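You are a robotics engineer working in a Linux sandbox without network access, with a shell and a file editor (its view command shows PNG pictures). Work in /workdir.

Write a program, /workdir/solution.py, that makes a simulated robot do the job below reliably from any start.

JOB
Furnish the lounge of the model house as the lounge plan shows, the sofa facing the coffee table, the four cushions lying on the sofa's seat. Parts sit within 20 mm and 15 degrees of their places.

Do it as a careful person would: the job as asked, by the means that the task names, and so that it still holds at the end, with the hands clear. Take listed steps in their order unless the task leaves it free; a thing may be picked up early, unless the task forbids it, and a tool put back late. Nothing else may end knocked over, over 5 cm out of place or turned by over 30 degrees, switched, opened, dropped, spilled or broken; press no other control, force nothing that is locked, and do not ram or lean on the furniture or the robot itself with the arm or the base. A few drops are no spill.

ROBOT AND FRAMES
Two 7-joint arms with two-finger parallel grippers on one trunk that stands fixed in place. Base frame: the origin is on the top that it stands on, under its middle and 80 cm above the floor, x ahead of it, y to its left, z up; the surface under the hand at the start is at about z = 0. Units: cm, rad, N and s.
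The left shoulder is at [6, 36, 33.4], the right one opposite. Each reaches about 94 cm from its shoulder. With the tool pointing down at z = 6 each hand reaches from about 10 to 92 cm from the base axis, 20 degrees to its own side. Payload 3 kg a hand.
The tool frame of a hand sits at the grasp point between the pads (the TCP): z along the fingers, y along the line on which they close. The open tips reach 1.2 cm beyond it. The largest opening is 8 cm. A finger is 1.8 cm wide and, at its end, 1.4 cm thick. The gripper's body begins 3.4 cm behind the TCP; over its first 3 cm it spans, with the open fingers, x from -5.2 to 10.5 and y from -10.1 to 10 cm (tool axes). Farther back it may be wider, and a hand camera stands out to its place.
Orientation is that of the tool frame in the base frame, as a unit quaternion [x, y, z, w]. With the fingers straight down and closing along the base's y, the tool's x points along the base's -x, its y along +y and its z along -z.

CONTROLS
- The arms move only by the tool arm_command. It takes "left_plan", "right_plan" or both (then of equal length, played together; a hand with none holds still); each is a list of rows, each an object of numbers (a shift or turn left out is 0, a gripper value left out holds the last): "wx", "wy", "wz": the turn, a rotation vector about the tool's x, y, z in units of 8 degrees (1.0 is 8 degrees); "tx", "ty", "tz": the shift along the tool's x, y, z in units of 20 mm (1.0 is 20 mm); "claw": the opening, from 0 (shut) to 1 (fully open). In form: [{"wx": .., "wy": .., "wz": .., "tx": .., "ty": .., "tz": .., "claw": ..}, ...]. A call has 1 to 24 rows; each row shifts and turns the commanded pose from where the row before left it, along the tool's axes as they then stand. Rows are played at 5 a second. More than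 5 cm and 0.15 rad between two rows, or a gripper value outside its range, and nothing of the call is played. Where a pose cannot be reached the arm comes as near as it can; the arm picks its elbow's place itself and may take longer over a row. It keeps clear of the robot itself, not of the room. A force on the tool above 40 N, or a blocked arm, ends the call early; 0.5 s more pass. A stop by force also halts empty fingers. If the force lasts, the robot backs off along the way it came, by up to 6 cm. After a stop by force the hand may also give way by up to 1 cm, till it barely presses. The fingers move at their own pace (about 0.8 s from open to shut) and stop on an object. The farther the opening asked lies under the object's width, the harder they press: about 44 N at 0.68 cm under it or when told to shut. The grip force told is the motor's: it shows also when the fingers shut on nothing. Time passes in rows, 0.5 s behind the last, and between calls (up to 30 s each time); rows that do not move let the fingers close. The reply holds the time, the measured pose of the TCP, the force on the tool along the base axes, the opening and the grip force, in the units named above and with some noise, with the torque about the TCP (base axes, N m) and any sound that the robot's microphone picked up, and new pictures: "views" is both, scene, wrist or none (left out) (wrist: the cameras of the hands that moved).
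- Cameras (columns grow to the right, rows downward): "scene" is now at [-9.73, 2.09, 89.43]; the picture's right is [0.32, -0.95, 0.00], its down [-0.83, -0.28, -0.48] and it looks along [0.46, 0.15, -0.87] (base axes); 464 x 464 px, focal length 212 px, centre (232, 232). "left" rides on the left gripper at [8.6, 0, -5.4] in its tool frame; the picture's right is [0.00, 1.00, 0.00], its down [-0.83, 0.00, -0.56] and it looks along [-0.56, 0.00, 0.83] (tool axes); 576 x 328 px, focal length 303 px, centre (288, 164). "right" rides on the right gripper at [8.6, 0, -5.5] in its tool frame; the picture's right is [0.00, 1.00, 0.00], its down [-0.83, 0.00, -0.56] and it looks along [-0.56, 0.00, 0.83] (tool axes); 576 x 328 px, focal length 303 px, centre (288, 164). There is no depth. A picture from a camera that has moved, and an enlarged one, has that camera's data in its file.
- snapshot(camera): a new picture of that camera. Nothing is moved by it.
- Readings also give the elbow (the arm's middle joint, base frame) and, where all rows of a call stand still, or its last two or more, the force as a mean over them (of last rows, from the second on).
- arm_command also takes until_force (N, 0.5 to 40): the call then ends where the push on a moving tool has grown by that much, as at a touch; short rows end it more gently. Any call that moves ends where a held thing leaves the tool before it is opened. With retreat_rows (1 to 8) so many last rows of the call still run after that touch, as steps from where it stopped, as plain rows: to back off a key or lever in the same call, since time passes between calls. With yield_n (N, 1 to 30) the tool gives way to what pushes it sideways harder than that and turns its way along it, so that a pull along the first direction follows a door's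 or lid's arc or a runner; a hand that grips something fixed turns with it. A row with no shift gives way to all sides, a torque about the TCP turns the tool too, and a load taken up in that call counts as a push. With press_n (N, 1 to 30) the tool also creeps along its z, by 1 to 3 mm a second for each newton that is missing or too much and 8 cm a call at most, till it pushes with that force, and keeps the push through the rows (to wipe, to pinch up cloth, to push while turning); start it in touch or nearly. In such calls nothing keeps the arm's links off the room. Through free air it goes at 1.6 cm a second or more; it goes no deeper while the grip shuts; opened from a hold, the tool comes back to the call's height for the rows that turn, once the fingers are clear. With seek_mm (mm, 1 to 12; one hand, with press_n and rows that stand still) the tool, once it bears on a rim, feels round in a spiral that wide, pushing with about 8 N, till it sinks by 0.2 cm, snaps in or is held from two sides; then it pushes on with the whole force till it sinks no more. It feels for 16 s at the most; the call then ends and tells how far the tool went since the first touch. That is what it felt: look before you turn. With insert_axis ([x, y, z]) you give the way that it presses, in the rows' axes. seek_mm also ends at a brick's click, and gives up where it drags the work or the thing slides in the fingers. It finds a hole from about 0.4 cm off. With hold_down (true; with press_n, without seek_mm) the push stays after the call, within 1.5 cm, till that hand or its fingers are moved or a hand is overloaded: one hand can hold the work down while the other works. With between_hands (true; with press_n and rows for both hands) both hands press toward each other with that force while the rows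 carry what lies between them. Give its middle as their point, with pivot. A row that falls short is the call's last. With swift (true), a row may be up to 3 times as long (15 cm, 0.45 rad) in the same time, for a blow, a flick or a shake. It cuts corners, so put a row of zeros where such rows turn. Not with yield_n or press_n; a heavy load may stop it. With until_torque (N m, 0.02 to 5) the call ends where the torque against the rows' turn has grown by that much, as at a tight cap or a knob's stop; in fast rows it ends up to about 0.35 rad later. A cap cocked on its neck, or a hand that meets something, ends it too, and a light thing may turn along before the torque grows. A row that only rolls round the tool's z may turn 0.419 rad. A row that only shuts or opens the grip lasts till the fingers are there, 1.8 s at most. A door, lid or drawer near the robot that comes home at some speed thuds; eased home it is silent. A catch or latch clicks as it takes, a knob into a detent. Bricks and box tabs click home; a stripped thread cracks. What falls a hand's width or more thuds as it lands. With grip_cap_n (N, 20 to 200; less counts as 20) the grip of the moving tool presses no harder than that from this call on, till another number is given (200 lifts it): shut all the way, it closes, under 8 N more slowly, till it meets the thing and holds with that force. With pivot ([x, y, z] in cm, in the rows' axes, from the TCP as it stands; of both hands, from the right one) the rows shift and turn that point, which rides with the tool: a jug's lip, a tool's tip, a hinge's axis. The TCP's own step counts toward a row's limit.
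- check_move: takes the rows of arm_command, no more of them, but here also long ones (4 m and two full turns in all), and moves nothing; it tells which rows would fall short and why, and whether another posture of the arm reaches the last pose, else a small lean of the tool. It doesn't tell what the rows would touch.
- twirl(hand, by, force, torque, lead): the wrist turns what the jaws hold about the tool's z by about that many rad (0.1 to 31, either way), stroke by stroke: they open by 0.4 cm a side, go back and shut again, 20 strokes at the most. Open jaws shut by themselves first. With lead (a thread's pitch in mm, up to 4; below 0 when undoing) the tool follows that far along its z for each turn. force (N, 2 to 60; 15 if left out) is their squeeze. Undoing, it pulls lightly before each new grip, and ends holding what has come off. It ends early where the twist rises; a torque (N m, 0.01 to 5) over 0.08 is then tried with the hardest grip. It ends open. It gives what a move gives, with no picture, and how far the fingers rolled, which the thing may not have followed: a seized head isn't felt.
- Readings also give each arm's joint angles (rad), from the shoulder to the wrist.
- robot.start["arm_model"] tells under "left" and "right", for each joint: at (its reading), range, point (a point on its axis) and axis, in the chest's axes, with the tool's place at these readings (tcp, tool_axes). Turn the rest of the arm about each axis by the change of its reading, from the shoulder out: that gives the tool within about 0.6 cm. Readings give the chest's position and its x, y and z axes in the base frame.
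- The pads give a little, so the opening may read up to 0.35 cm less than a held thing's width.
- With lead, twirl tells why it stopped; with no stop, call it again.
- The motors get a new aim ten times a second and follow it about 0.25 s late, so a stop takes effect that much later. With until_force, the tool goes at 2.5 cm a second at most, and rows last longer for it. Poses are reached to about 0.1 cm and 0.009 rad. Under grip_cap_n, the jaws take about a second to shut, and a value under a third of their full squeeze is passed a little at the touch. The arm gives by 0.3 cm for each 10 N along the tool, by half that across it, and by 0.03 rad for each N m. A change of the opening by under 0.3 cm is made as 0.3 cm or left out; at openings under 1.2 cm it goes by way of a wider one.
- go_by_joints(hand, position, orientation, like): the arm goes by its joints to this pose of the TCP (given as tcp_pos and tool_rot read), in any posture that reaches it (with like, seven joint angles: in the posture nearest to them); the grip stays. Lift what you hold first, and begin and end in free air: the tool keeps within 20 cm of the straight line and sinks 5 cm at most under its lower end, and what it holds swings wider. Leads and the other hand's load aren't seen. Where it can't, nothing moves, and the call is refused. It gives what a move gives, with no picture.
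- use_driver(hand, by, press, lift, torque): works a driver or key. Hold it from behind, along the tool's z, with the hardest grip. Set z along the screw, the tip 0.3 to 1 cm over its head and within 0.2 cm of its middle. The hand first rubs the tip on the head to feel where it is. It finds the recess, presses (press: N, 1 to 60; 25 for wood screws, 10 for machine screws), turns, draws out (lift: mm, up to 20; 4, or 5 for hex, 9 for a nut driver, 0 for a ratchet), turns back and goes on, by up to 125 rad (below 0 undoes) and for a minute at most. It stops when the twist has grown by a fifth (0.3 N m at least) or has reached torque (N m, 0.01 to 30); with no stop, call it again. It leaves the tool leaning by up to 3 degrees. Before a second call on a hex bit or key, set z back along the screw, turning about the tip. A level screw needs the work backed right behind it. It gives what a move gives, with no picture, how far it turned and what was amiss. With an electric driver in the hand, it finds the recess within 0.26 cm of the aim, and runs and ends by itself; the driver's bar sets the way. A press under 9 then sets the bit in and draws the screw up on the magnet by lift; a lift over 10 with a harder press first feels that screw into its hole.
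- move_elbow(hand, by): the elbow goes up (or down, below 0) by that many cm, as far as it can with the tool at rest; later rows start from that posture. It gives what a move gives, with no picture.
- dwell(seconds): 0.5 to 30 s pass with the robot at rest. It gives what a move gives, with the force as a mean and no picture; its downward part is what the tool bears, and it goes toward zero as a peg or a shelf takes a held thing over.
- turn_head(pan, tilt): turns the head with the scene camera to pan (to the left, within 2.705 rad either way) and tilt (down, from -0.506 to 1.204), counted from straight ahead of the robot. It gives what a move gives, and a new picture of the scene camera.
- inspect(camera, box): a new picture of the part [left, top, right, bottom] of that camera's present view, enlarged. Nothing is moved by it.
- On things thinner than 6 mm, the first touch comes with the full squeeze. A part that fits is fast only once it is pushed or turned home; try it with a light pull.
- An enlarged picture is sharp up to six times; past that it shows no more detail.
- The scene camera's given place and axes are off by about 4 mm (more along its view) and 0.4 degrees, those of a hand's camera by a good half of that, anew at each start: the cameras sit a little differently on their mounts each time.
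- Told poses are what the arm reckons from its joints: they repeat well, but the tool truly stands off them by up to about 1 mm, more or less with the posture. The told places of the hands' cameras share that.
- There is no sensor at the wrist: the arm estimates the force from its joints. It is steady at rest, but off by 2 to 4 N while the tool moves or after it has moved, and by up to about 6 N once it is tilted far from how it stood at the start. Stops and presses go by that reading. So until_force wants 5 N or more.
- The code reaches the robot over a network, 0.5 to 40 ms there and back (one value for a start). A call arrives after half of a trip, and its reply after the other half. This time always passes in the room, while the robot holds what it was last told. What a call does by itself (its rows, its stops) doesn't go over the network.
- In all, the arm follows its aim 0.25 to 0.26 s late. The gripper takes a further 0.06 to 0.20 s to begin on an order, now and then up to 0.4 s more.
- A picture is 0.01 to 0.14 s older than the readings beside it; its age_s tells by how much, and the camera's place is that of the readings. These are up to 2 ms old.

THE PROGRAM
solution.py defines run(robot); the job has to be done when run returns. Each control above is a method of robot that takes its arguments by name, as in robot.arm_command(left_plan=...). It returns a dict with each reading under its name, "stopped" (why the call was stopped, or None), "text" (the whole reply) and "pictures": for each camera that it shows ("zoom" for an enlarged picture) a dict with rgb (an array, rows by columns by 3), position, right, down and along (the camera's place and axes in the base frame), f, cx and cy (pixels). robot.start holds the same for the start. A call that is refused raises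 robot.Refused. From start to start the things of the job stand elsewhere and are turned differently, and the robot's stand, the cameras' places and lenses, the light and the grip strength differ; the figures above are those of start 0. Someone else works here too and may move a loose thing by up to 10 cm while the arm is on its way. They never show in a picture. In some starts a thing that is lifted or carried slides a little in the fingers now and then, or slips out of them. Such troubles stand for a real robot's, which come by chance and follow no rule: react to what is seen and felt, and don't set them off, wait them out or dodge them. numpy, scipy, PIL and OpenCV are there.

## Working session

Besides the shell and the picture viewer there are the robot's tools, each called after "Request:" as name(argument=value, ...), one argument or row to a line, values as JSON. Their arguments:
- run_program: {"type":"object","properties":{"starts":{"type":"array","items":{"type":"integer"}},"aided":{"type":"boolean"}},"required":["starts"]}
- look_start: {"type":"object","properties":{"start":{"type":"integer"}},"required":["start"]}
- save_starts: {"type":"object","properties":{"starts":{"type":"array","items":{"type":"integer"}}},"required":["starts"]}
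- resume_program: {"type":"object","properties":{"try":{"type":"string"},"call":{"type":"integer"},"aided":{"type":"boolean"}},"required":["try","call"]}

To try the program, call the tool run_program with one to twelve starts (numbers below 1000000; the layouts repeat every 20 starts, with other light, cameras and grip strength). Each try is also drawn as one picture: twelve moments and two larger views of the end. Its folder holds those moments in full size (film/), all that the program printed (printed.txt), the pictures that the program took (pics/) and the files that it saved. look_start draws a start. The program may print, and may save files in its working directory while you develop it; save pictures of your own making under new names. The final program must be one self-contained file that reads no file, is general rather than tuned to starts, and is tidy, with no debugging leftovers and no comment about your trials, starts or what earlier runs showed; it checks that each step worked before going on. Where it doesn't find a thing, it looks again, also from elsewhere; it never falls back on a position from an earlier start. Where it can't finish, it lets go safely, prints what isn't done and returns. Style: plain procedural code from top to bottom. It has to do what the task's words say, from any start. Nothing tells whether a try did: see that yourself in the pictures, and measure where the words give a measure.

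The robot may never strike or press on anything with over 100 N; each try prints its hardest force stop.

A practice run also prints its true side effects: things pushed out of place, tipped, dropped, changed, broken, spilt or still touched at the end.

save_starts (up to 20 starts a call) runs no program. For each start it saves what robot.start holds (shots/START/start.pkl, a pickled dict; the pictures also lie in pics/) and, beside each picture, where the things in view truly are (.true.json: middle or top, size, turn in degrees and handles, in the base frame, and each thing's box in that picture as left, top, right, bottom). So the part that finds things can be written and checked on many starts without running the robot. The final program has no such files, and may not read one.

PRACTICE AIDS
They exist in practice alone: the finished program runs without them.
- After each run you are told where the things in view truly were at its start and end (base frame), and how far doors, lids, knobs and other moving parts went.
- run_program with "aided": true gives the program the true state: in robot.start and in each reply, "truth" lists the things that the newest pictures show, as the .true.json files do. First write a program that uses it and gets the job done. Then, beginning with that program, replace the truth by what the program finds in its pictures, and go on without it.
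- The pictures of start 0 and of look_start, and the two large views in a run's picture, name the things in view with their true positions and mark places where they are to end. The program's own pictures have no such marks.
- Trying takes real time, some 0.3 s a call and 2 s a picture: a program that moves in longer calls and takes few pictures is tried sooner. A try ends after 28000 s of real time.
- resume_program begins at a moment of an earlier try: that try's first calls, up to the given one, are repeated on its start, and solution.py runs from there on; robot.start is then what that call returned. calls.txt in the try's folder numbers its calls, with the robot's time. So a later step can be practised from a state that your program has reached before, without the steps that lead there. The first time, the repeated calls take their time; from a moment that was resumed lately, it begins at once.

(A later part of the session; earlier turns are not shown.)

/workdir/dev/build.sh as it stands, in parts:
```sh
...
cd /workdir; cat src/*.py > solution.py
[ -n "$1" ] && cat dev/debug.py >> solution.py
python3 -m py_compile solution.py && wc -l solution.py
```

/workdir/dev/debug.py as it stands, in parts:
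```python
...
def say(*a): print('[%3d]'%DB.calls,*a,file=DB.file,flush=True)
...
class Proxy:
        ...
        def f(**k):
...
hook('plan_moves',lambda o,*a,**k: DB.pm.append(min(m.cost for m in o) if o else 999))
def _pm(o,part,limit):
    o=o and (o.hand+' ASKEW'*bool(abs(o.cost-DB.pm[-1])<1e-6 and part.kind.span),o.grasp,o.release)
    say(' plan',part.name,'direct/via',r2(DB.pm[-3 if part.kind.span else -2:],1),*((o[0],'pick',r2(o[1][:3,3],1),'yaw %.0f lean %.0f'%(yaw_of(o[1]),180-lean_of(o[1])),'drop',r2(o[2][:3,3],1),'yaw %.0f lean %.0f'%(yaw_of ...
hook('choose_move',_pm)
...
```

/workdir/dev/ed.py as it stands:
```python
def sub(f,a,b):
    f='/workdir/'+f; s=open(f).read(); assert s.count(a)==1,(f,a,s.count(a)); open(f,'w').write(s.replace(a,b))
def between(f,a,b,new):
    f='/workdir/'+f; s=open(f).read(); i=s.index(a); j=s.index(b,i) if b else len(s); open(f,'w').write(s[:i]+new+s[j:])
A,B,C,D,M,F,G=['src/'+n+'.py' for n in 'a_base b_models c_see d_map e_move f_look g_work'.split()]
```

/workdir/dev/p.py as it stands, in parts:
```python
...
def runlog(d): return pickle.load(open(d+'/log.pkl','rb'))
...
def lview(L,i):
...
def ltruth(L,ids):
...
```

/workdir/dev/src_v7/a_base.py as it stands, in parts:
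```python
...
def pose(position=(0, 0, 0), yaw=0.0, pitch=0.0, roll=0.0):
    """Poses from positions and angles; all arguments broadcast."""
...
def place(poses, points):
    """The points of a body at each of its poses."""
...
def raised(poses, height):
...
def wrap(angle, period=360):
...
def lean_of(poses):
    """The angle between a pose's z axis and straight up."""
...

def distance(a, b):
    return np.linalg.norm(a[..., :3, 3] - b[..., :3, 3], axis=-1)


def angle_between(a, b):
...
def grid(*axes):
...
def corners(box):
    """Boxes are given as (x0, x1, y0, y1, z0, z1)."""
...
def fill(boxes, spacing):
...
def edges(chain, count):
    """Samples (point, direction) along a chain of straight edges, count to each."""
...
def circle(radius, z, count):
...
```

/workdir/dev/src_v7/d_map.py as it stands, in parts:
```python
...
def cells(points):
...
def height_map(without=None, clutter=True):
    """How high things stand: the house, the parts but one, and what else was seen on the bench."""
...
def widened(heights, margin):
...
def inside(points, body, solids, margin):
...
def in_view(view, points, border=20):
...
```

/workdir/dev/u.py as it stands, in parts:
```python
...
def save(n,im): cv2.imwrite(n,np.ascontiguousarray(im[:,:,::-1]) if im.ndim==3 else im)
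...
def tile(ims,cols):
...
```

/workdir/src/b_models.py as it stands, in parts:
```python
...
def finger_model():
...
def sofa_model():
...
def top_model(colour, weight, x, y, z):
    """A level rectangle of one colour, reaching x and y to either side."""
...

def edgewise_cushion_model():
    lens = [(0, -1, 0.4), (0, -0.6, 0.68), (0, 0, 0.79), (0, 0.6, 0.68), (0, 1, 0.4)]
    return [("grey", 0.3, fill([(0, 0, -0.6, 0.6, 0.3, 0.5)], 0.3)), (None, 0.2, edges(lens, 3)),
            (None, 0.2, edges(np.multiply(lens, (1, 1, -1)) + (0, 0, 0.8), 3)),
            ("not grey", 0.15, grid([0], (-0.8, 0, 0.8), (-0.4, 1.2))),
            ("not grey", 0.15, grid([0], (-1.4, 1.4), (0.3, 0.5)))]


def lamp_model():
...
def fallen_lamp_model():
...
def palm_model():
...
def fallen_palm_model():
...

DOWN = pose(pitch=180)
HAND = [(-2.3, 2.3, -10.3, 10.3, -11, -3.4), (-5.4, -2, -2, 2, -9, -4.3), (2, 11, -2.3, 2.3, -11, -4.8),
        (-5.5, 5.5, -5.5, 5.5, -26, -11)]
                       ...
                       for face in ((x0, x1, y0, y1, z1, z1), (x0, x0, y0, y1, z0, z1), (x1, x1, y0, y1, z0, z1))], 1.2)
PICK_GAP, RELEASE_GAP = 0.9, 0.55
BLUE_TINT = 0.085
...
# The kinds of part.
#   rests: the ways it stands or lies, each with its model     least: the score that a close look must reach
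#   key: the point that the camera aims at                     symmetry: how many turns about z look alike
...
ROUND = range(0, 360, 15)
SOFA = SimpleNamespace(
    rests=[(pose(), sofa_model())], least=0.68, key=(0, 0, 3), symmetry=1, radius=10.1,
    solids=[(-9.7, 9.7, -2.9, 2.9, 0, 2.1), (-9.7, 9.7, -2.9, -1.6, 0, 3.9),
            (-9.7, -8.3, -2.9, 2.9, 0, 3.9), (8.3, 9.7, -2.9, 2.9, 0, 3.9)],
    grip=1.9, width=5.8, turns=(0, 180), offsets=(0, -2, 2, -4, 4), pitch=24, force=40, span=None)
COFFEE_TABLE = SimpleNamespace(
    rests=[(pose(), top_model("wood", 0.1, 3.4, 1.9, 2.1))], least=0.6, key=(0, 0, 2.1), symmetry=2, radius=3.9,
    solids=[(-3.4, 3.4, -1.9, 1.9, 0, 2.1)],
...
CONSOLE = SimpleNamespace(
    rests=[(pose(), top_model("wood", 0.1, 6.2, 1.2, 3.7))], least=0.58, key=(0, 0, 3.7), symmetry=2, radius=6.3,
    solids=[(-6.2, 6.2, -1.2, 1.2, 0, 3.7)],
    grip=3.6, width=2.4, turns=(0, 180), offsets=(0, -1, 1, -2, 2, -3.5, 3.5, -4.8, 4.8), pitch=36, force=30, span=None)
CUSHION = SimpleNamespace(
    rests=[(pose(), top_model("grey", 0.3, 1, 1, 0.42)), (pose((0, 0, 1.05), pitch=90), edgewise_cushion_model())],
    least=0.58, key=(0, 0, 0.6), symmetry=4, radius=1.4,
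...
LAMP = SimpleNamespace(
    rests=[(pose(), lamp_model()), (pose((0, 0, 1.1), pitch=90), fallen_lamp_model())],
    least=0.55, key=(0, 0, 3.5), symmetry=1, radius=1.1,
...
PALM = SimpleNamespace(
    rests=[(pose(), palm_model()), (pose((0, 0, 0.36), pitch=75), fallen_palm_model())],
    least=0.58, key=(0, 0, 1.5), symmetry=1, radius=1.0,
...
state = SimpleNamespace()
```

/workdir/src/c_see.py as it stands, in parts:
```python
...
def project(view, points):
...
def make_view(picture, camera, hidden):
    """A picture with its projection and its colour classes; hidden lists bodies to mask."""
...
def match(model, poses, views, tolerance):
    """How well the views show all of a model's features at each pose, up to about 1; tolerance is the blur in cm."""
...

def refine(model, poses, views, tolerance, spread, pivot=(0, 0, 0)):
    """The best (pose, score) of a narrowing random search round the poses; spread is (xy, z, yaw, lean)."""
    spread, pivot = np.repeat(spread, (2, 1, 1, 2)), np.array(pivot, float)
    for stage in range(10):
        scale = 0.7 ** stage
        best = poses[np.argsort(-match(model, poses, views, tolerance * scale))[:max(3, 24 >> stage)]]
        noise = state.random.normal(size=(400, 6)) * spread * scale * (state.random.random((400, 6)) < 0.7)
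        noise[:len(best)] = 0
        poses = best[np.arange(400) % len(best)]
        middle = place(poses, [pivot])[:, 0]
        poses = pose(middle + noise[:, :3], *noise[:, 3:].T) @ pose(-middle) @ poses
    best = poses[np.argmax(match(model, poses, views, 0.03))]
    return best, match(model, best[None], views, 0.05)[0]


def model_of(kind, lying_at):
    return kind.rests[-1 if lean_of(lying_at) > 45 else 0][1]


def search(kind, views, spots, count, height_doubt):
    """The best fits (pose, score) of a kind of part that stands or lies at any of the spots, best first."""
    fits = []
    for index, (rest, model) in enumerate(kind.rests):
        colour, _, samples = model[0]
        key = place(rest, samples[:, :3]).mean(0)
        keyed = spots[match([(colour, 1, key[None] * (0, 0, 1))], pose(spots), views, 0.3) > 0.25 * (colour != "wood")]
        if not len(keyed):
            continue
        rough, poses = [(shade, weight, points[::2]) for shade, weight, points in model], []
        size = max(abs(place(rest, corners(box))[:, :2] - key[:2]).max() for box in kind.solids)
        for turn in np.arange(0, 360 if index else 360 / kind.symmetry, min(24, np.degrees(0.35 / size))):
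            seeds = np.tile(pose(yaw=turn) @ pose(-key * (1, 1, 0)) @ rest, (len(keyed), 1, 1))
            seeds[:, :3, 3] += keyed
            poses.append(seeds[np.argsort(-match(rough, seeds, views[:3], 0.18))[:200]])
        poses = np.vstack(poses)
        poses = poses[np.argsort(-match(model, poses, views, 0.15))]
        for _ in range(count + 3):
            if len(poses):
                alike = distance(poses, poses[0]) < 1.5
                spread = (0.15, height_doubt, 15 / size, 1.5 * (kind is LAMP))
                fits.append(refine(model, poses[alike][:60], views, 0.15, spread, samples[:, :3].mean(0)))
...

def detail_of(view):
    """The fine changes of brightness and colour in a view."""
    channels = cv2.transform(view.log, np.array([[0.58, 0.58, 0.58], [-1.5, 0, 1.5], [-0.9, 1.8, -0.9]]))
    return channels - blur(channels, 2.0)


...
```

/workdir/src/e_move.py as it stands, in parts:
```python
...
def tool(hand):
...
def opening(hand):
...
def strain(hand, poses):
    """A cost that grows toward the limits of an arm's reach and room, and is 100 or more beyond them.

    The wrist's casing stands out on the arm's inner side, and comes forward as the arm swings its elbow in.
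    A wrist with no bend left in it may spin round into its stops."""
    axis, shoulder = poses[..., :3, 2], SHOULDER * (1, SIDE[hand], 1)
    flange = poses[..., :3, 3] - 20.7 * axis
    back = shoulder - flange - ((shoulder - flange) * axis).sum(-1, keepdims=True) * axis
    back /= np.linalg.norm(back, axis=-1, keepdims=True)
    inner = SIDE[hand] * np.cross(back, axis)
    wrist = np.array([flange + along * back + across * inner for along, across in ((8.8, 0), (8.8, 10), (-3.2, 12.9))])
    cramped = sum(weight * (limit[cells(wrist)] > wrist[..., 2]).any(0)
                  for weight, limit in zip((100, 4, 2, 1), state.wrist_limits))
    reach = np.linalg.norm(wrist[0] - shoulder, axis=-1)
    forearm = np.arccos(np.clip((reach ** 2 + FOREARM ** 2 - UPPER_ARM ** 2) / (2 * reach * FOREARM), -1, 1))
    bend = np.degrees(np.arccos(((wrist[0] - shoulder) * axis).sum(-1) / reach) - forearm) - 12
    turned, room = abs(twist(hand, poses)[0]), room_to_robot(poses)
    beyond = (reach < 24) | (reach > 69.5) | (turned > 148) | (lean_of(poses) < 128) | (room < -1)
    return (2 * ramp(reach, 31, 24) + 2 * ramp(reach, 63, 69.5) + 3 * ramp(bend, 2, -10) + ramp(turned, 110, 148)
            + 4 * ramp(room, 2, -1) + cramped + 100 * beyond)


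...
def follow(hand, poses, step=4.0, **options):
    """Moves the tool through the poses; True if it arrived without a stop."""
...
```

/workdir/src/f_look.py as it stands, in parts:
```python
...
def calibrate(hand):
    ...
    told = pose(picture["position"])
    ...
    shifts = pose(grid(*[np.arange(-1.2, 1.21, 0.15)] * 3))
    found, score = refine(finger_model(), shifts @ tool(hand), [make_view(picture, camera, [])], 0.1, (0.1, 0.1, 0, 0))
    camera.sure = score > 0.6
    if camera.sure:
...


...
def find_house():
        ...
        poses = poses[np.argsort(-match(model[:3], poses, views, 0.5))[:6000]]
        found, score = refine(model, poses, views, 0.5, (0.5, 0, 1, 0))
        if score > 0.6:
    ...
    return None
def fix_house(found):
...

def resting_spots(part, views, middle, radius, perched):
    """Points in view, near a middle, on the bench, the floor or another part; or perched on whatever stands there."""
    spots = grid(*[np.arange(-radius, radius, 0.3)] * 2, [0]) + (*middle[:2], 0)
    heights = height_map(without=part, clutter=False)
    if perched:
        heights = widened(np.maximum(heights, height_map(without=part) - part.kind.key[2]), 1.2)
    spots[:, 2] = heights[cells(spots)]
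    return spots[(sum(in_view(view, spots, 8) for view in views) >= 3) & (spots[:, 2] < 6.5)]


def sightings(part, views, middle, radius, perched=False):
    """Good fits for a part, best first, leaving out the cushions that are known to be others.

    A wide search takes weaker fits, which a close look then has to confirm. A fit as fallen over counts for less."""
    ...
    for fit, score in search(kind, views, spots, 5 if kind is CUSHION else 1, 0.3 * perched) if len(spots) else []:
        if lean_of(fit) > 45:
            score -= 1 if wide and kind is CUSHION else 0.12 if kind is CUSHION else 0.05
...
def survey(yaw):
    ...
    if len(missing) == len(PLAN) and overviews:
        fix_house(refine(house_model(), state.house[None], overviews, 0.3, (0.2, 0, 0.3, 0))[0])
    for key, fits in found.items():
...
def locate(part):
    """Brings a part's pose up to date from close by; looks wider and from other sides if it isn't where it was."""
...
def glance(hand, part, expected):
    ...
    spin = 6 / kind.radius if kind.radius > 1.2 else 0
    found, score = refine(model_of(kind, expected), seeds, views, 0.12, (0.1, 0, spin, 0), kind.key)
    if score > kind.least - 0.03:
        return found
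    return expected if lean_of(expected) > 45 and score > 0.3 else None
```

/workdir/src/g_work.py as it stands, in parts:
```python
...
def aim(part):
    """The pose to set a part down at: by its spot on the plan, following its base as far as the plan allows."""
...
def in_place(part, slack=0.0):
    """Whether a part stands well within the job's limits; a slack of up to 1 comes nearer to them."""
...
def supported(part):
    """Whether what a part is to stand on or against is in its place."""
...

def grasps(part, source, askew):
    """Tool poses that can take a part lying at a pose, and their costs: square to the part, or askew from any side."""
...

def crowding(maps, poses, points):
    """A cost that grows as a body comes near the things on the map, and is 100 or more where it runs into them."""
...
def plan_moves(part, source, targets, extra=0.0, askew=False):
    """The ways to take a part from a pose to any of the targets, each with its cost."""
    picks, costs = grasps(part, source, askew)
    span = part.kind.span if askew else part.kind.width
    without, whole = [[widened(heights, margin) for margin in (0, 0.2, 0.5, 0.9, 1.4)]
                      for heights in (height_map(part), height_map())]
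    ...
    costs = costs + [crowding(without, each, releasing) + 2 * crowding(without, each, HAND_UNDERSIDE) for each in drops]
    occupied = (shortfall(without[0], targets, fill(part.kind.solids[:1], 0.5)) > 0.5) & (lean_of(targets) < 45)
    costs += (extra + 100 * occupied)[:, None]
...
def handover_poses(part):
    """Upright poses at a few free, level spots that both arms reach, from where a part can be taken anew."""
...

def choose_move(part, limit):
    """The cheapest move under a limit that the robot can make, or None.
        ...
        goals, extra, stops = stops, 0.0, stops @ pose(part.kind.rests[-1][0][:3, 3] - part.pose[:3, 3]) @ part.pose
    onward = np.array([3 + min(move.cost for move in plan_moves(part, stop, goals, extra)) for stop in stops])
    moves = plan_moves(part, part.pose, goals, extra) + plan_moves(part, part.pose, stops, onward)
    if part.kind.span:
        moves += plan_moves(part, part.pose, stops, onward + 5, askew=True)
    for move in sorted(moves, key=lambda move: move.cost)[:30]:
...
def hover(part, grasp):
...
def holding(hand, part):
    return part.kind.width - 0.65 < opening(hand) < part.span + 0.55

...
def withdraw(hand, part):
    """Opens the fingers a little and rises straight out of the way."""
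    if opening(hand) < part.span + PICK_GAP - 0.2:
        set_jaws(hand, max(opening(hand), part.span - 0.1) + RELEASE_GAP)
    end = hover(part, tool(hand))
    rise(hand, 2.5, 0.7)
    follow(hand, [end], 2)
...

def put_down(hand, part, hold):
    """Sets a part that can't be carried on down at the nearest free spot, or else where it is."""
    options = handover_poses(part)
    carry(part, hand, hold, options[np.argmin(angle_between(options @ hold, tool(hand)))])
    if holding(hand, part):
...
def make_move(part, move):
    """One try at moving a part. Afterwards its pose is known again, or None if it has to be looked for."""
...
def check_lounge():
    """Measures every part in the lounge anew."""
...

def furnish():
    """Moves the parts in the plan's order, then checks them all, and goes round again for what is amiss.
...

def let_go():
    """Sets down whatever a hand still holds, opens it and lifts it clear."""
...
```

View /workdir/v/a.png

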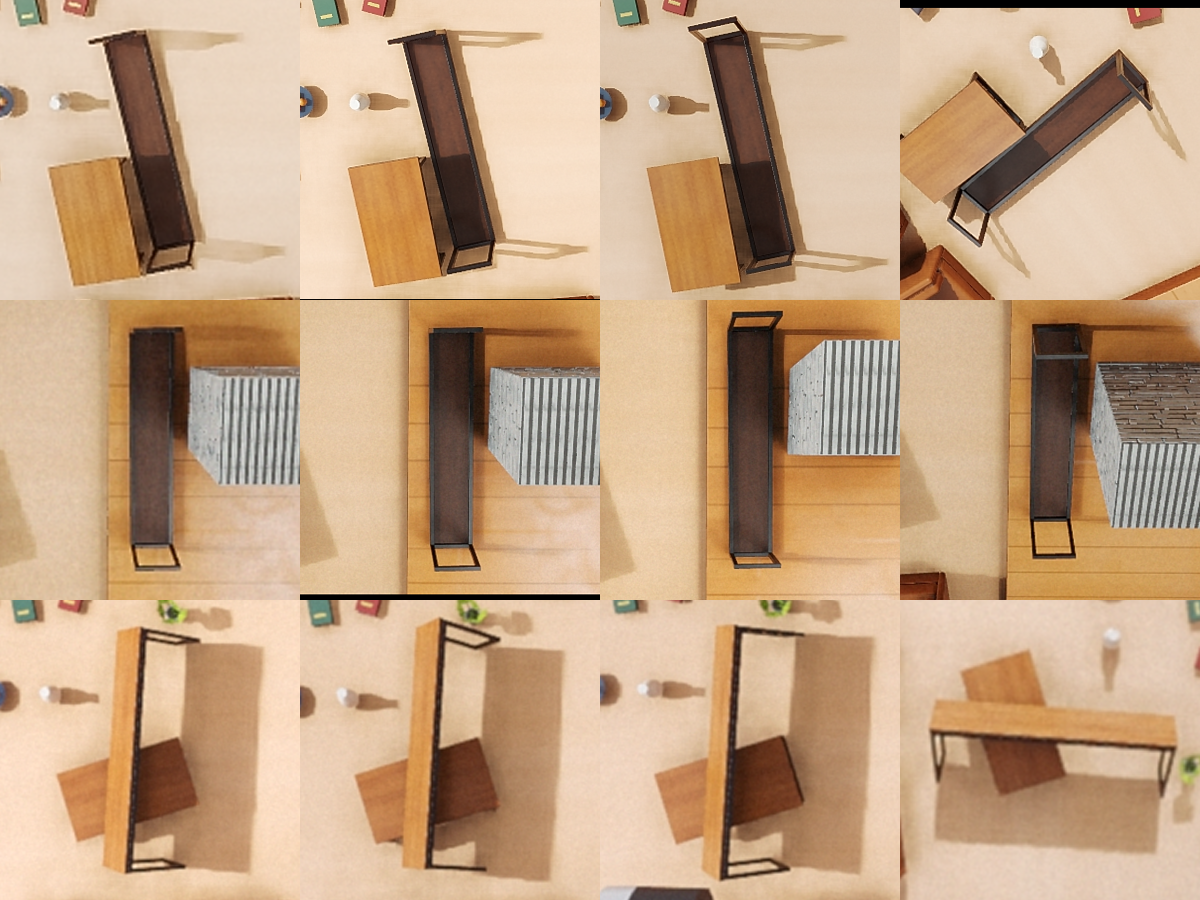

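```bash
cd /workdir && cp -r src dev/src_v8 && python3 - <<'E'
exec(open('dev/ed.py').read())
sub(A,'''def distance(a, b):''','''def fallen(poses):
    return lean_of(poses) > 25


def distance(a, b):''')
sub(B,'''def edgewise_cushion_model():''','''def fallen_console_model():
    rim = edges([(-6, 1.1, 3.35), (6, 1.1, 3.35)], 16)
    frames = [edges([(x, 1.1, 3.2), (x, 1.1, 0.1), (x, -1.1, 0.1), (x, -1.1, 2)], 6) for x in (-6.1, 6.1)]
    return [("dark", 0.2, rim), ("dark", 0.1, np.vstack(frames)), (None, 0.2, rim), (None, 0.25, frames[0]),
            (None, 0.25, frames[1])]


def edgewise_cushion_model():''')
sub(B,'''DOWN = pose(pitch=180)
''','''def rest(model, height=0.0, pitch=0, roll=0, doubt=(0, 0, 0)):
    """A way for a part to stand or lie, and by how much its height, pitch and roll may differ from that."""
    return SimpleNamespace(model=model, pose=pose((0, 0, height), 0, pitch, roll), doubt=doubt)


DOWN = pose(pitch=180)
''')
sub(B,"PICK_GAP, RELEASE_GAP = 0.9, 0.55","PICK_GAP, RELEASE_GAP, LEG_SPAN = 0.9, 0.55, 0.6")
sub(B,"#   rests: the ways it stands or lies, each with its model     least","#   rests: the ways it stands or lies, upright first           least")
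sub(B,"rests=[(pose(), sofa_model())]","rests=[rest(sofa_model())]")
sub(B,'rests=[(pose(), top_model("wood", 0.1, 3.4, 1.9, 2.1))]','rests=[rest(top_model("wood", 0.1, 3.4, 1.9, 2.1))]')
sub(B,'''    rests=[(pose(), top_model("wood", 0.1, 6.2, 1.2, 3.7))], least=0.58, key=(0, 0, 3.7), symmetry=2, radius=6.3,
''','''    rests=[rest(top_model("wood", 0.1, 6.2, 1.2, 3.7))] + [
        rest(fallen_console_model(), height, roll=roll, doubt=(0.15, 1, 7))
        for height, roll in ((1.2, 90), (0.9, 50), (3.7, 180))],
    least=0.58, key=(0, 0, 3.7), symmetry=2, radius=6.3,
''')
sub(B,'rests=[(pose(), top_model("grey", 0.3, 1, 1, 0.42)), (pose((0, 0, 1.05), pitch=90), edgewise_cushion_model())]','rests=[rest(top_model("grey", 0.3, 1, 1, 0.42)), rest(edgewise_cushion_model(), 1.05, pitch=90)]')
sub(B,'rests=[(pose(), lamp_model()), (pose((0, 0, 1.1), pitch=90), fallen_lamp_model())]','rests=[rest(lamp_model(), doubt=(0, 1.5, 1.5)), rest(fallen_lamp_model(), 1.1, pitch=90, doubt=(0, 1.5, 0))]')
sub(B,'rests=[(pose(), palm_model()), (pose((0, 0, 0.36), pitch=75), fallen_palm_model())]','rests=[rest(palm_model()), rest(fallen_palm_model(), 0.36, pitch=75)]')
between(C,'def refine(','def detail_of','''def refine(model, poses, views, tolerance, spread, pivot=(0, 0, 0)):
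    """The best (pose, score) of a narrowing random search round the poses; spread is (xy, yaw, z, pitch, roll)."""
    spread, pivot = np.array(spread)[[0, 0, 2, 1, 3, 4]], np.array(pivot, float)
    for stage in range(10):
        scale = 0.7 ** stage
        best = poses[np.argsort(-match(model, poses, views, tolerance * scale))[:max(3, 24 >> stage)]]
        noise = state.random.normal(size=(400, 6)) * spread * scale * (state.random.random((400, 6)) < 0.7)
        noise[:len(best)] = 0
        poses = best[np.arange(400) % len(best)] @ pose(pivot, 0, *noise[:, 4:].T)
        poses = pose(poses[:, :3, 3] + noise[:, :3], noise[:, 3]) @ pose(-poses[:, :3, 3]) @ poses @ pose(-pivot)
    best = poses[np.argmax(match(model, poses, views, 0.03))]
    return best, match(model, best[None], views, 0.05)[0]


def rest_of(kind, lying_at):
    return min(kind.rests, key=lambda way: abs(lean_of(way.pose) - lean_of(lying_at)))


def search(kind, views, spots, count, height_doubt):
    """The best fits (pose, score) of a kind of part that stands or lies at any of the spots, best first."""
    fits = []
    for way in kind.rests:
        colour, _, samples = way.model[0]
        pivot = samples[:, :3].mean(0)
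        key = place(way.pose, [pivot])[0]
        keyed = spots[match([(colour, 1, key[None] * (0, 0, 1))], pose(spots), views, 0.3) > 0.25 * (colour != "wood")]
        if not len(keyed):
            continue
        rough, poses = [(shade, weight, points[::2]) for shade, weight, points in way.model], []
        size = max(abs(place(way.pose, corners(box))[:, :2] - key[:2]).max() for box in kind.solids)
        for turn in np.arange(0, 360 if fallen(way.pose) else 360 / kind.symmetry, min(24, np.degrees(0.35 / size))):
            seeds = np.tile(pose(yaw=turn) @ pose(-key * (1, 1, 0)) @ way.pose, (len(keyed), 1, 1))
            seeds[:, :3, 3] += keyed
            poses.append(seeds[np.argsort(-match(rough, seeds, views[:3], 0.18))[:200]])
        poses = np.vstack(poses)
        poses = poses[np.argsort(-match(way.model, poses, views, 0.15))]
        spread = (0.15, 15 / size, *np.add(way.doubt, (height_doubt, 0, 0)))
        for _ in range(count + 3):
            if len(poses):
                alike = distance(poses, poses[0]) < 1.5
                fits.append(refine(way.model, poses[alike][:60], views, 0.15, spread, pivot))
                poses = poses[~alike]
    return sorted(fits, key=lambda fit: -fit[1])


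''')
sub(F,'''    found, score = refine(finger_model(), shifts @ tool(hand), [make_view(picture, camera, [])], 0.1, (0.1, 0.1, 0, 0))
''','''    views = [make_view(picture, camera, [])]
    found, score = refine(finger_model(), shifts @ tool(hand), views, 0.1, (0.1, 0, 0.1, 0, 0))
''')
sub(F,"refine(model, poses, views, 0.5, (0.5, 0, 1, 0))","refine(model, poses, views, 0.5, (0.5, 1, 0, 0, 0))")
sub(F,"overviews, 0.3, (0.2, 0, 0.3, 0))","overviews, 0.3, (0.2, 0.3, 0, 0, 0))")
sub(F,"refine(model_of(kind, expected), seeds, views, 0.12, (0.1, 0, spin, 0), kind.key)","refine(rest_of(kind, expected).model, seeds, views, 0.12, (0.1, spin, 0, 0, 0), kind.key)")
sub(F,"if lean_of(expected) > 45 and score","if fallen(expected) and score")
sub(F,"        if lean_of(fit) > 45:","        if fallen(fit):")
between(F,'def resting_spots(','def sightings','''def resting_spots(part, views, middle, radius, perched):
    """Points in view near a middle where a part may rest.

    They lie on the bench or the floor, for a small part on the other parts too, or perched on whatever is there."""
    spots = grid(*[np.arange(-radius, radius, 0.3)] * 2, [0]) + (*middle[:2], 0)
    heights = height_map(without=part, clutter=False)
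    if perched:
        heights = widened(np.maximum(heights, height_map(without=part) - part.kind.key[2]), 1.2)
    spots[:, 2] = (heights if perched or part.kind.radius < 2 else state.fixed)[cells(spots)]
    return spots[(sum(in_view(view, spots, 8) for view in views) >= 3) & (spots[:, 2] < 6.5)]


''')
sub(M,"(lean_of(poses) < 128)","(lean_of(poses) < 125)")
between(G,'def grasps(','def crowding','''def leg_holds():
    """Tool poses in the console's frame that pinch one of its legs, slanting in under its top or over its feet."""
    turn, end, side, flip, slant = grid((0, 180), (-6.1, 6.1), [1.1], (90, 270), (42, 54, 126, 138)).T
    legs = pose(np.column_stack([end, side, np.where(slant < 90, 1.85, 0.3)]), roll=-slant)
    return pose(yaw=turn) @ legs @ pose((0, 0, 0.6), flip) @ DOWN


def grasps(part, source, askew):
    """Tool poses that can take a part lying at a pose, their costs and the width that they span.

    They are square to the part or askew from any side; a fallen console is taken by a leg."""
    kind, lying, span = part.kind, fallen(source), part.kind.span if askew else part.kind.width
    foot = max(place(source, corners(kind.solids[0]))[:, 2].min(), lying * state.fixed[cells(source[:3, 3])])
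    if askew:
        source = pose((*place(source, fill(kind.solids, 9)).mean(0)[:2], foot))
    turns = ROUND if askew or lying else kind.turns
    turn, pitch, offset = grid(turns, range(-kind.pitch, kind.pitch + 1, 12), [0] if askew else kind.offsets).T
    poses = source @ pose((0, 0, kind.grip), turn) @ pose(np.outer(offset, (1, 0, 0)), pitch=pitch) @ DOWN
    if lying and kind is CONSOLE:
        poses, offset, span = source @ leg_holds(), 0, LEG_SPAN
    tips = place(poses, corners((-0.9, 0.9, -2, 2, 1.2, 1.2)))[..., 2].min(1)
    poses = raised(poses, np.maximum(0, foot + 0.03 - tips))
    cost = (180 - lean_of(poses)) / 15 + abs(offset) / kind.radius * 3 + 5 * abs(poses[:, 2, 1])
    for failed in part.failed:
        alike = distance(poses, failed) < 0.8
        cost += alike * (4 * (angle_between(poses, failed) < 20) + 2 * (abs(poses[:, :3, 1] @ failed[:3, 1]) > 0.9))
    cost += 100 * ((abs(poses[:, 2, 1]) > 0.2) | (lean_of(poses) < 125))
    return poses, cost, span


''')
sub(G,'''    picks, costs = grasps(part, source, askew)
    span = part.kind.span if askew else part.kind.width
''','''    picks, costs, span = grasps(part, source, askew)
''')
sub(G,"& (lean_of(targets) < 45)","& ~fallen(targets)")
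between(G,'def choose_move(','    onward = ','''def choose_move(part, limit, aside=False):
    """The cheapest move under a limit that the robot can make, or None.

    It goes straight to the part's place, a little farther off its neighbour if a finger needs that, or else to a spot
    where the other hand or another grasp can take the part. A part that has fallen over is first stood up at such
    a spot, from upside down by way of its side. A small part that is hemmed in may be taken there askew."""
    kind, stops = part.kind, handover_poses(part)
    if aside or fallen(part.pose):
        goals, extra = stops @ kind.rests[int(lean_of(part.pose) > 120)].pose, 0.0
        stops = stops @ pose(rest_of(kind, part.pose).pose[:3, 3] - part.pose[:3, 3]) @ part.pose
    else:
        shift, turn = grid(np.unique([0, 0.2 * np.sign(part.nudge)]), np.arange(0, 360, 360 / kind.symmetry)).T
        goals, extra = aim(part) @ pose(np.outer(shift, (0, 1, 0)), turn), 25 * abs(shift)
''')
sub(G,"    if part.kind.span:\n","    if kind.span:\n")
sub(G,"    return part.kind.width - 0.65 < opening(hand) < part.span + 0.55",'''    """Whether the opening fits the part; a leg of the console is too thin to tell from nothing."""
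    return min(part.kind.width, part.span) - 0.65 < opening(hand) < part.span + 0.55''')
sub(G,'''    end = hover(part, tool(hand))
''','''    if part.span == LEG_SPAN:
        follow(hand, [tool(hand) @ pose((0, 0, -2.5))], 0.7)
    end = hover(part, tool(hand))
''')
sub(G,'''"""Opens the fingers a little and rises straight out of the way."""''','''"""Opens the fingers a little and rises straight out of the way; from a leg it first backs out under the top."""''')
sub(G,'''def put_down(hand, part, hold):
    """Sets a part that can't be carried on down at the nearest free spot, or else where it is."""
    options = handover_poses(part)
''','''def put_down(hand, part, hold):
    """Sets a part that can't be carried on down at the nearest free spot, or else where it is."""
    options = handover_poses(part) @ rest_of(part.kind, tool(hand) @ np.linalg.inv(hold)).pose
''')
between(G,'def furnish(','def let_go','''def make_room(part):
    """Sets aside the largest piece that hems a part in or hides it, with what stands on it, and then the part."""
    near = [other for other in state.parts.values() if other is not part and other.kind is not SOFA
            and other.pose is not None and inside(part.last_seen[None], other.pose, other.kind.solids, 4)[0]]
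    if near:
        largest = max(near, key=lambda other: other.kind.radius)
        riders = [other for other in state.parts.values() if other.pose is not None
                  and other.kind.radius < largest.kind.radius and other.pose[2, 3] > largest.pose[2, 3] + 1
                  and inside(other.pose[None, :3, 3], largest.pose, largest.kind.solids, 0.6)[0]]
        for each in (*riders, largest, part):
            move = locate(each) and choose_move(each, 90, aside=True)
            if not move:
                return
            make_move(each, move)
            locate(each)


def furnish():
    """Moves the parts in the plan's order, then checks them all, and goes round again for what is amiss.

    A part that is hemmed in waits for a later round, when its neighbours may be gone; at last room is made for it."""
    for limit, slack in ((10, 0), (20, 0.3), (40, 0.5), (90, 0.6), (90, 0.8), (90, 1)):
        for part in state.parts.values():
            for _ in range(4):
                if in_place(part, slack) or not supported(part) or not locate(part) or in_place(part, slack):
                    break
                move = choose_move(part, max(limit, 40) if state.fixed[cells(part.last_seen)] else limit)
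                if move is None:
                    break
                make_move(part, move)
            if 0.5 <= slack < 1 and part.last_seen is not None and supported(part) and not in_place(part, 1):
                make_room(part)
        check_lounge()
        if all(in_place(part, slack) for part in state.parts.values()):
            return


''')
sub('dev/debug.py','def _pm(o,part,limit):','def _pm(o,part,limit,aside=False):')
sub('dev/debug.py',"say(' plan',part.name,","say(' plan'+' ASIDE'*aside,part.name,")
E
grep -n "45\|model_of" src/*.py | grep -v "0\.45\|1\.45\|5\.45" | cut -c1-160
cat > dev/t3.py <<'E'
exec(open('dev/p.py').read())
for r,sets in (('runs/016_start3',(28,32,36)),('runs/016_start5',(28,32,36)),('runs/033_start136',(36,41,45,49))):
    L=runlog(r); fix_house(L['house']); state.parts={}; state.clutter=np.zeros((0,3))
    for i in sets:
        V=[lview(L,k) for k in range(i,i+4)]; T=ltruth(L,list(range(i,i+4))); t=[t for t in T if 'console' in t['name']][0]
        part=SimpleNamespace(kind=CONSOLE)
        for rad in (4.5,16):
            t0=time.time(); F=search(CONSOLE,V,resting_spots(part,V,np.array(t['centre']),rad,False),1,0)
            print(r[5:],i,rad,'%.1fs'%(time.time()-t0),'tilt',t['tilt'],'; '.join('%.2f lean %.0f err %s yaw %.0f'%(s,lean_of(p),(place(p,[(0,0,1.85)])[0]-t['centre']).round(2),wrap(np.degrees(np.arctan2(p[1,0],p[0,0]))-t['yaw']-90,180)) for p,s in F[:3]))
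E
python3 dev/t3.py
```

```text
src/b_models.py:83:    stems = ((-3, 0.3, 1.62, 10), (69, 0.7, 1.37, 45), (143, 0.5, 1.52, 30), (217, 0.62, 1.6, 40),
src/c_see.py:38:        "grey": ramp(view.tint, -0.2, -0.08) * ramp(abs(greenness), 0.11, 0.06) * ramp(light, 245, 225),
src/d_map.py:58:    points = points[(points[:, 2] > 0.25) & ~inside(points, state.house, [(-20, 20, -36, 36, 0, 45)], 0.5)]
src/e_move.py:18:    middle = np.degrees(np.arctan2(offset[..., 1], offset[..., 0])) - 45 * SIDE[hand]
src/g_work.py:107:    return np.vstack([pose(spot, np.arange(0, 360 / part.kind.symmetry, 45)) for spot in chosen])
016_start3 28 4.5 1.7s tilt 180 0.71 lean 179 err [-0.18  0.04 -0.07] yaw -0; 0.57 lean 0 err [-0.21  0.3  -0.05] yaw -2; 0.50 lean 0 err [-0.33  0.75 -0.05] yaw -6
016_start3 28 16 3.5s tilt 180 0.71 lean 179 err [-0.18  0.04 -0.03] yaw -0; 0.57 lean 0 err [-0.21  0.3  -0.05] yaw -2; 0.53 lean 142 err [-0.43  0.97  0.05] yaw -0
016_start3 32 4.5 1.8s tilt 180 0.77 lean 179 err [-0.22 -0.01 -0.2 ] yaw -1; 0.56 lean 142 err [-0.35  0.92  0.16] yaw -1; 0.55 lean 0 err [-0.19  0.21 -0.05] yaw -1
016_start3 32 16 2.6s tilt 180 0.76 lean 177 err [-0.21 -0.03 -0.25] yaw 0; 0.55 lean 0 err [-0.19  0.2  -0.05] yaw -1; 0.55 lean 141 err [-0.4   1.06  0.16] yaw 0
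016_start3 36 4.5 1.7s tilt 180 0.74 lean 180 err [-0.17 -0.12 -0.08] yaw 0; 0.56 lean 86 err [-0.17 -0.24 -0.5 ] yaw -3; 0.51 lean 15 err [-0.3   0.35  0.26] yaw -2
016_start3 36 16 3.2s tilt 180 0.74 lean 180 err [-0.17 -0.13 -0.07] yaw 0; 0.55 lean 86 err [-0.17 -0.24 -0.47] yaw -3; 0.52 lean 13 err [-0.3   0.44  0.08] yaw -3
016_start5 28 4.5 1.6s tilt 180 0.63 lean 179 err [-0.05  0.14 -0.23] yaw -1; 0.58 lean 0 err [-0.02 -0.19 -0.05] yaw 0; 0.50 lean 144 err [-0.11  1.23  0.27] yaw -1
016_start5 28 16 2.9s tilt 180 0.63 lean 179 err [-0.05  0.14 -0.22] yaw -1; 0.58 lean 0 err [-0.01 -0.17 -0.05] yaw 1; 0.49 lean 0 err [16.41  3.78 -0.05] yaw 87
016_start5 32 4.5 1.7s tilt 180 0.74 lean 177 err [-0.05  0.17 -0.36] yaw -0; 0.55 lean 176 err [-2.35 -0.15 -0.21] yaw 1; 0.51 lean 0 err [-0.01 -0.4  -0.05] yaw -0
016_start5 32 16 2.5s tilt 180 0.73 lean 180 err [-0.05  0.14 -0.26] yaw -1; 0.54 lean 174 err [-2.34  0.05 -0.29] yaw -1; 0.51 lean 0 err [-0.02 -0.4  -0.05] yaw -0
016_start5 36 4.5 1.8s tilt 180 0.77 lean 179 err [ 0.1   0.06 -0.34] yaw 0; 0.51 lean 0 err [ 0.    0.2  -0.05] yaw -0; 0.43 lean 176 err [ 0.31  2.53 -0.41] yaw -1
016_start5 36 16 3.4s tilt 180 0.77 lean 179 err [ 0.09  0.06 -0.32] yaw 0; 0.51 lean 0 err [ 0.    0.2  -0.05] yaw -0; 0.47 lean 168 err [ 12.   -12.41  -1.27] yaw -88
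033_start136 36 4.5 1.3s tilt 0 0.94 lean 0 err [-0.07  0.07 -0.05] yaw -0; 0.42 lean 0 err [ 1.21  0.08 -0.05] yaw -0; 0.39 lean 0 err [ 0.29  2.46 -0.05] yaw -2
033_start136 36 16 2.9s tilt 0 0.94 lean 0 err [-0.07  0.06 -0.05] yaw -0; 0.47 lean 36 err [13.34 -1.09  0.14] yaw 89; 0.45 lean 0 err [-8.94 14.82  1.15] yaw -1
033_start136 41 4.5 1.5s tilt 49 0.70 lean 50 err [-0.02  0.03 -0.03] yaw 1; 0.49 lean 105 err [ 0.04  0.99 -0.23] yaw 0; 0.48 lean 152 err [-0.06  0.36 -1.24] yaw 0
033_start136 41 16 3.3s tilt 49 0.70 lean 50 err [-0.02  0.03 -0.06] yaw 1; 0.49 lean 107 err [ 0.02  0.98 -0.32] yaw -0; 0.46 lean 42 err [13.24  5.01 -0.34] yaw -85
033_start136 45 4.5 1.4s tilt 49 0.55 lean 49 err [-0.07  0.09  0.28] yaw 1; 0.51 lean 0 err [-0.17  0.7  -0.25] yaw 3; 0.47 lean 56 err [ 0.08 -0.02 -1.06] yaw 1
033_start136 45 16 2.9s tilt 49 0.55 lean 49 err [-0.07  0.11  0.27] yaw 1; 0.51 lean 0 err [-0.17  0.7  -0.25] yaw 3; 0.43 lean 110 err [-0.13  1.21  0.09] yaw 2
033_start136 49 4.5 1.3s tilt 49 0.47 lean 0 err [-0.05  0.38 -0.25] yaw 0; 0.47 lean 52 err [-0.07 -0.07  0.22] yaw 0; 0.47 lean 0 err [-0.13 -0.78 -0.25] yaw -11
033_start136 49 16 2.7s tilt 49 0.47 lean 0 err [-0.05  0.37 -0.25] yaw 0; 0.47 lean 53 err [-0.06 -0.03  0.18] yaw 0; 0.46 lean 0 err [-0.13 -0.77 -0.25] yaw -11
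```

```bash
cd /workdir && cat > dev/t4.py <<'E'
exec(open('dev/p.py').read())
S=[]
for r,sets in (('runs/016_start3',(28,32,36)),('runs/016_start5',(28,32,36)),('runs/033_start136',(41,45,49))):
    L=runlog(r); fix_house(L['house']); state.parts={}; state.clutter=np.zeros((0,3))
    for i in sets:
        V=[lview(L,k) for k in range(i,i+4)]; T=ltruth(L,list(range(i,i+4))); t=[t for t in T if 'console' in t['name']][0]
        part=SimpleNamespace(kind=CONSOLE)
        F=[f for f in search(CONSOLE,V,resting_spots(part,V,np.array(t['centre']),4.5,False),1,0) if abs(lean_of(f[0])-t['tilt'])<10]
        P=F[0][0]; P=raised(P,t['centre'][2]-0.03-place(P,[(0,0,1.85)])[0,2]); S.append((V,P,t))
        print(r[5:],i,[round(float(match([f],F[0][0][None],V,0.05)[0]),2) for f in fallen_console_model()])
ims=[]
for V,P,t in [S[k] for k in (1,4,6,7)]:
  for v in V[:3]:
    im=np.uint8(np.clip(np.exp(v.log)-20,0,255)); c=project(v,np.array([t['centre']]))[0]; s=v.f/np.linalg.norm(v.eye-t['centre'])*8; k=190/s
    im=cv2.warpAffine(im,np.array([[k,0,190-c[0]*k],[0,k,190-c[1]*k]]),(380,380),flags=cv2.INTER_CUBIC)
    for col,w,Q in fallen_console_model()[2:]:
        for p in (project(v,place(P,Q[:,:3]))-c)*k+190: cv2.circle(im,tuple(np.int32(p*16)),16,(0,255,0),-1,cv2.LINE_AA,4)
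    ims.append(im)
save('v/a.png',tile(ims,4))
E
python3 dev/t4.py
```

```text
016_start3 28 [0.76, 0.33, 0.91, 0.68, 0.75]
016_start3 32 [0.92, 0.54, 0.79, 0.78, 0.69]
016_start3 36 [0.86, 0.4, 0.87, 0.75, 0.72]
016_start5 28 [0.65, 0.28, 0.76, 0.74, 0.61]
016_start5 32 [0.73, 0.57, 0.91, 0.7, 0.75]
016_start5 36 [0.88, 0.7, 0.67, 0.83, 0.74]
033_start136 41 [0.8, 0.31, 0.68, 0.79, 0.77]
033_start136 45 [0.39, 0.06, 0.79, 0.81, 0.63]
033_start136 49 [0.29, 0.05, 0.82, 0.54, 0.63]
```

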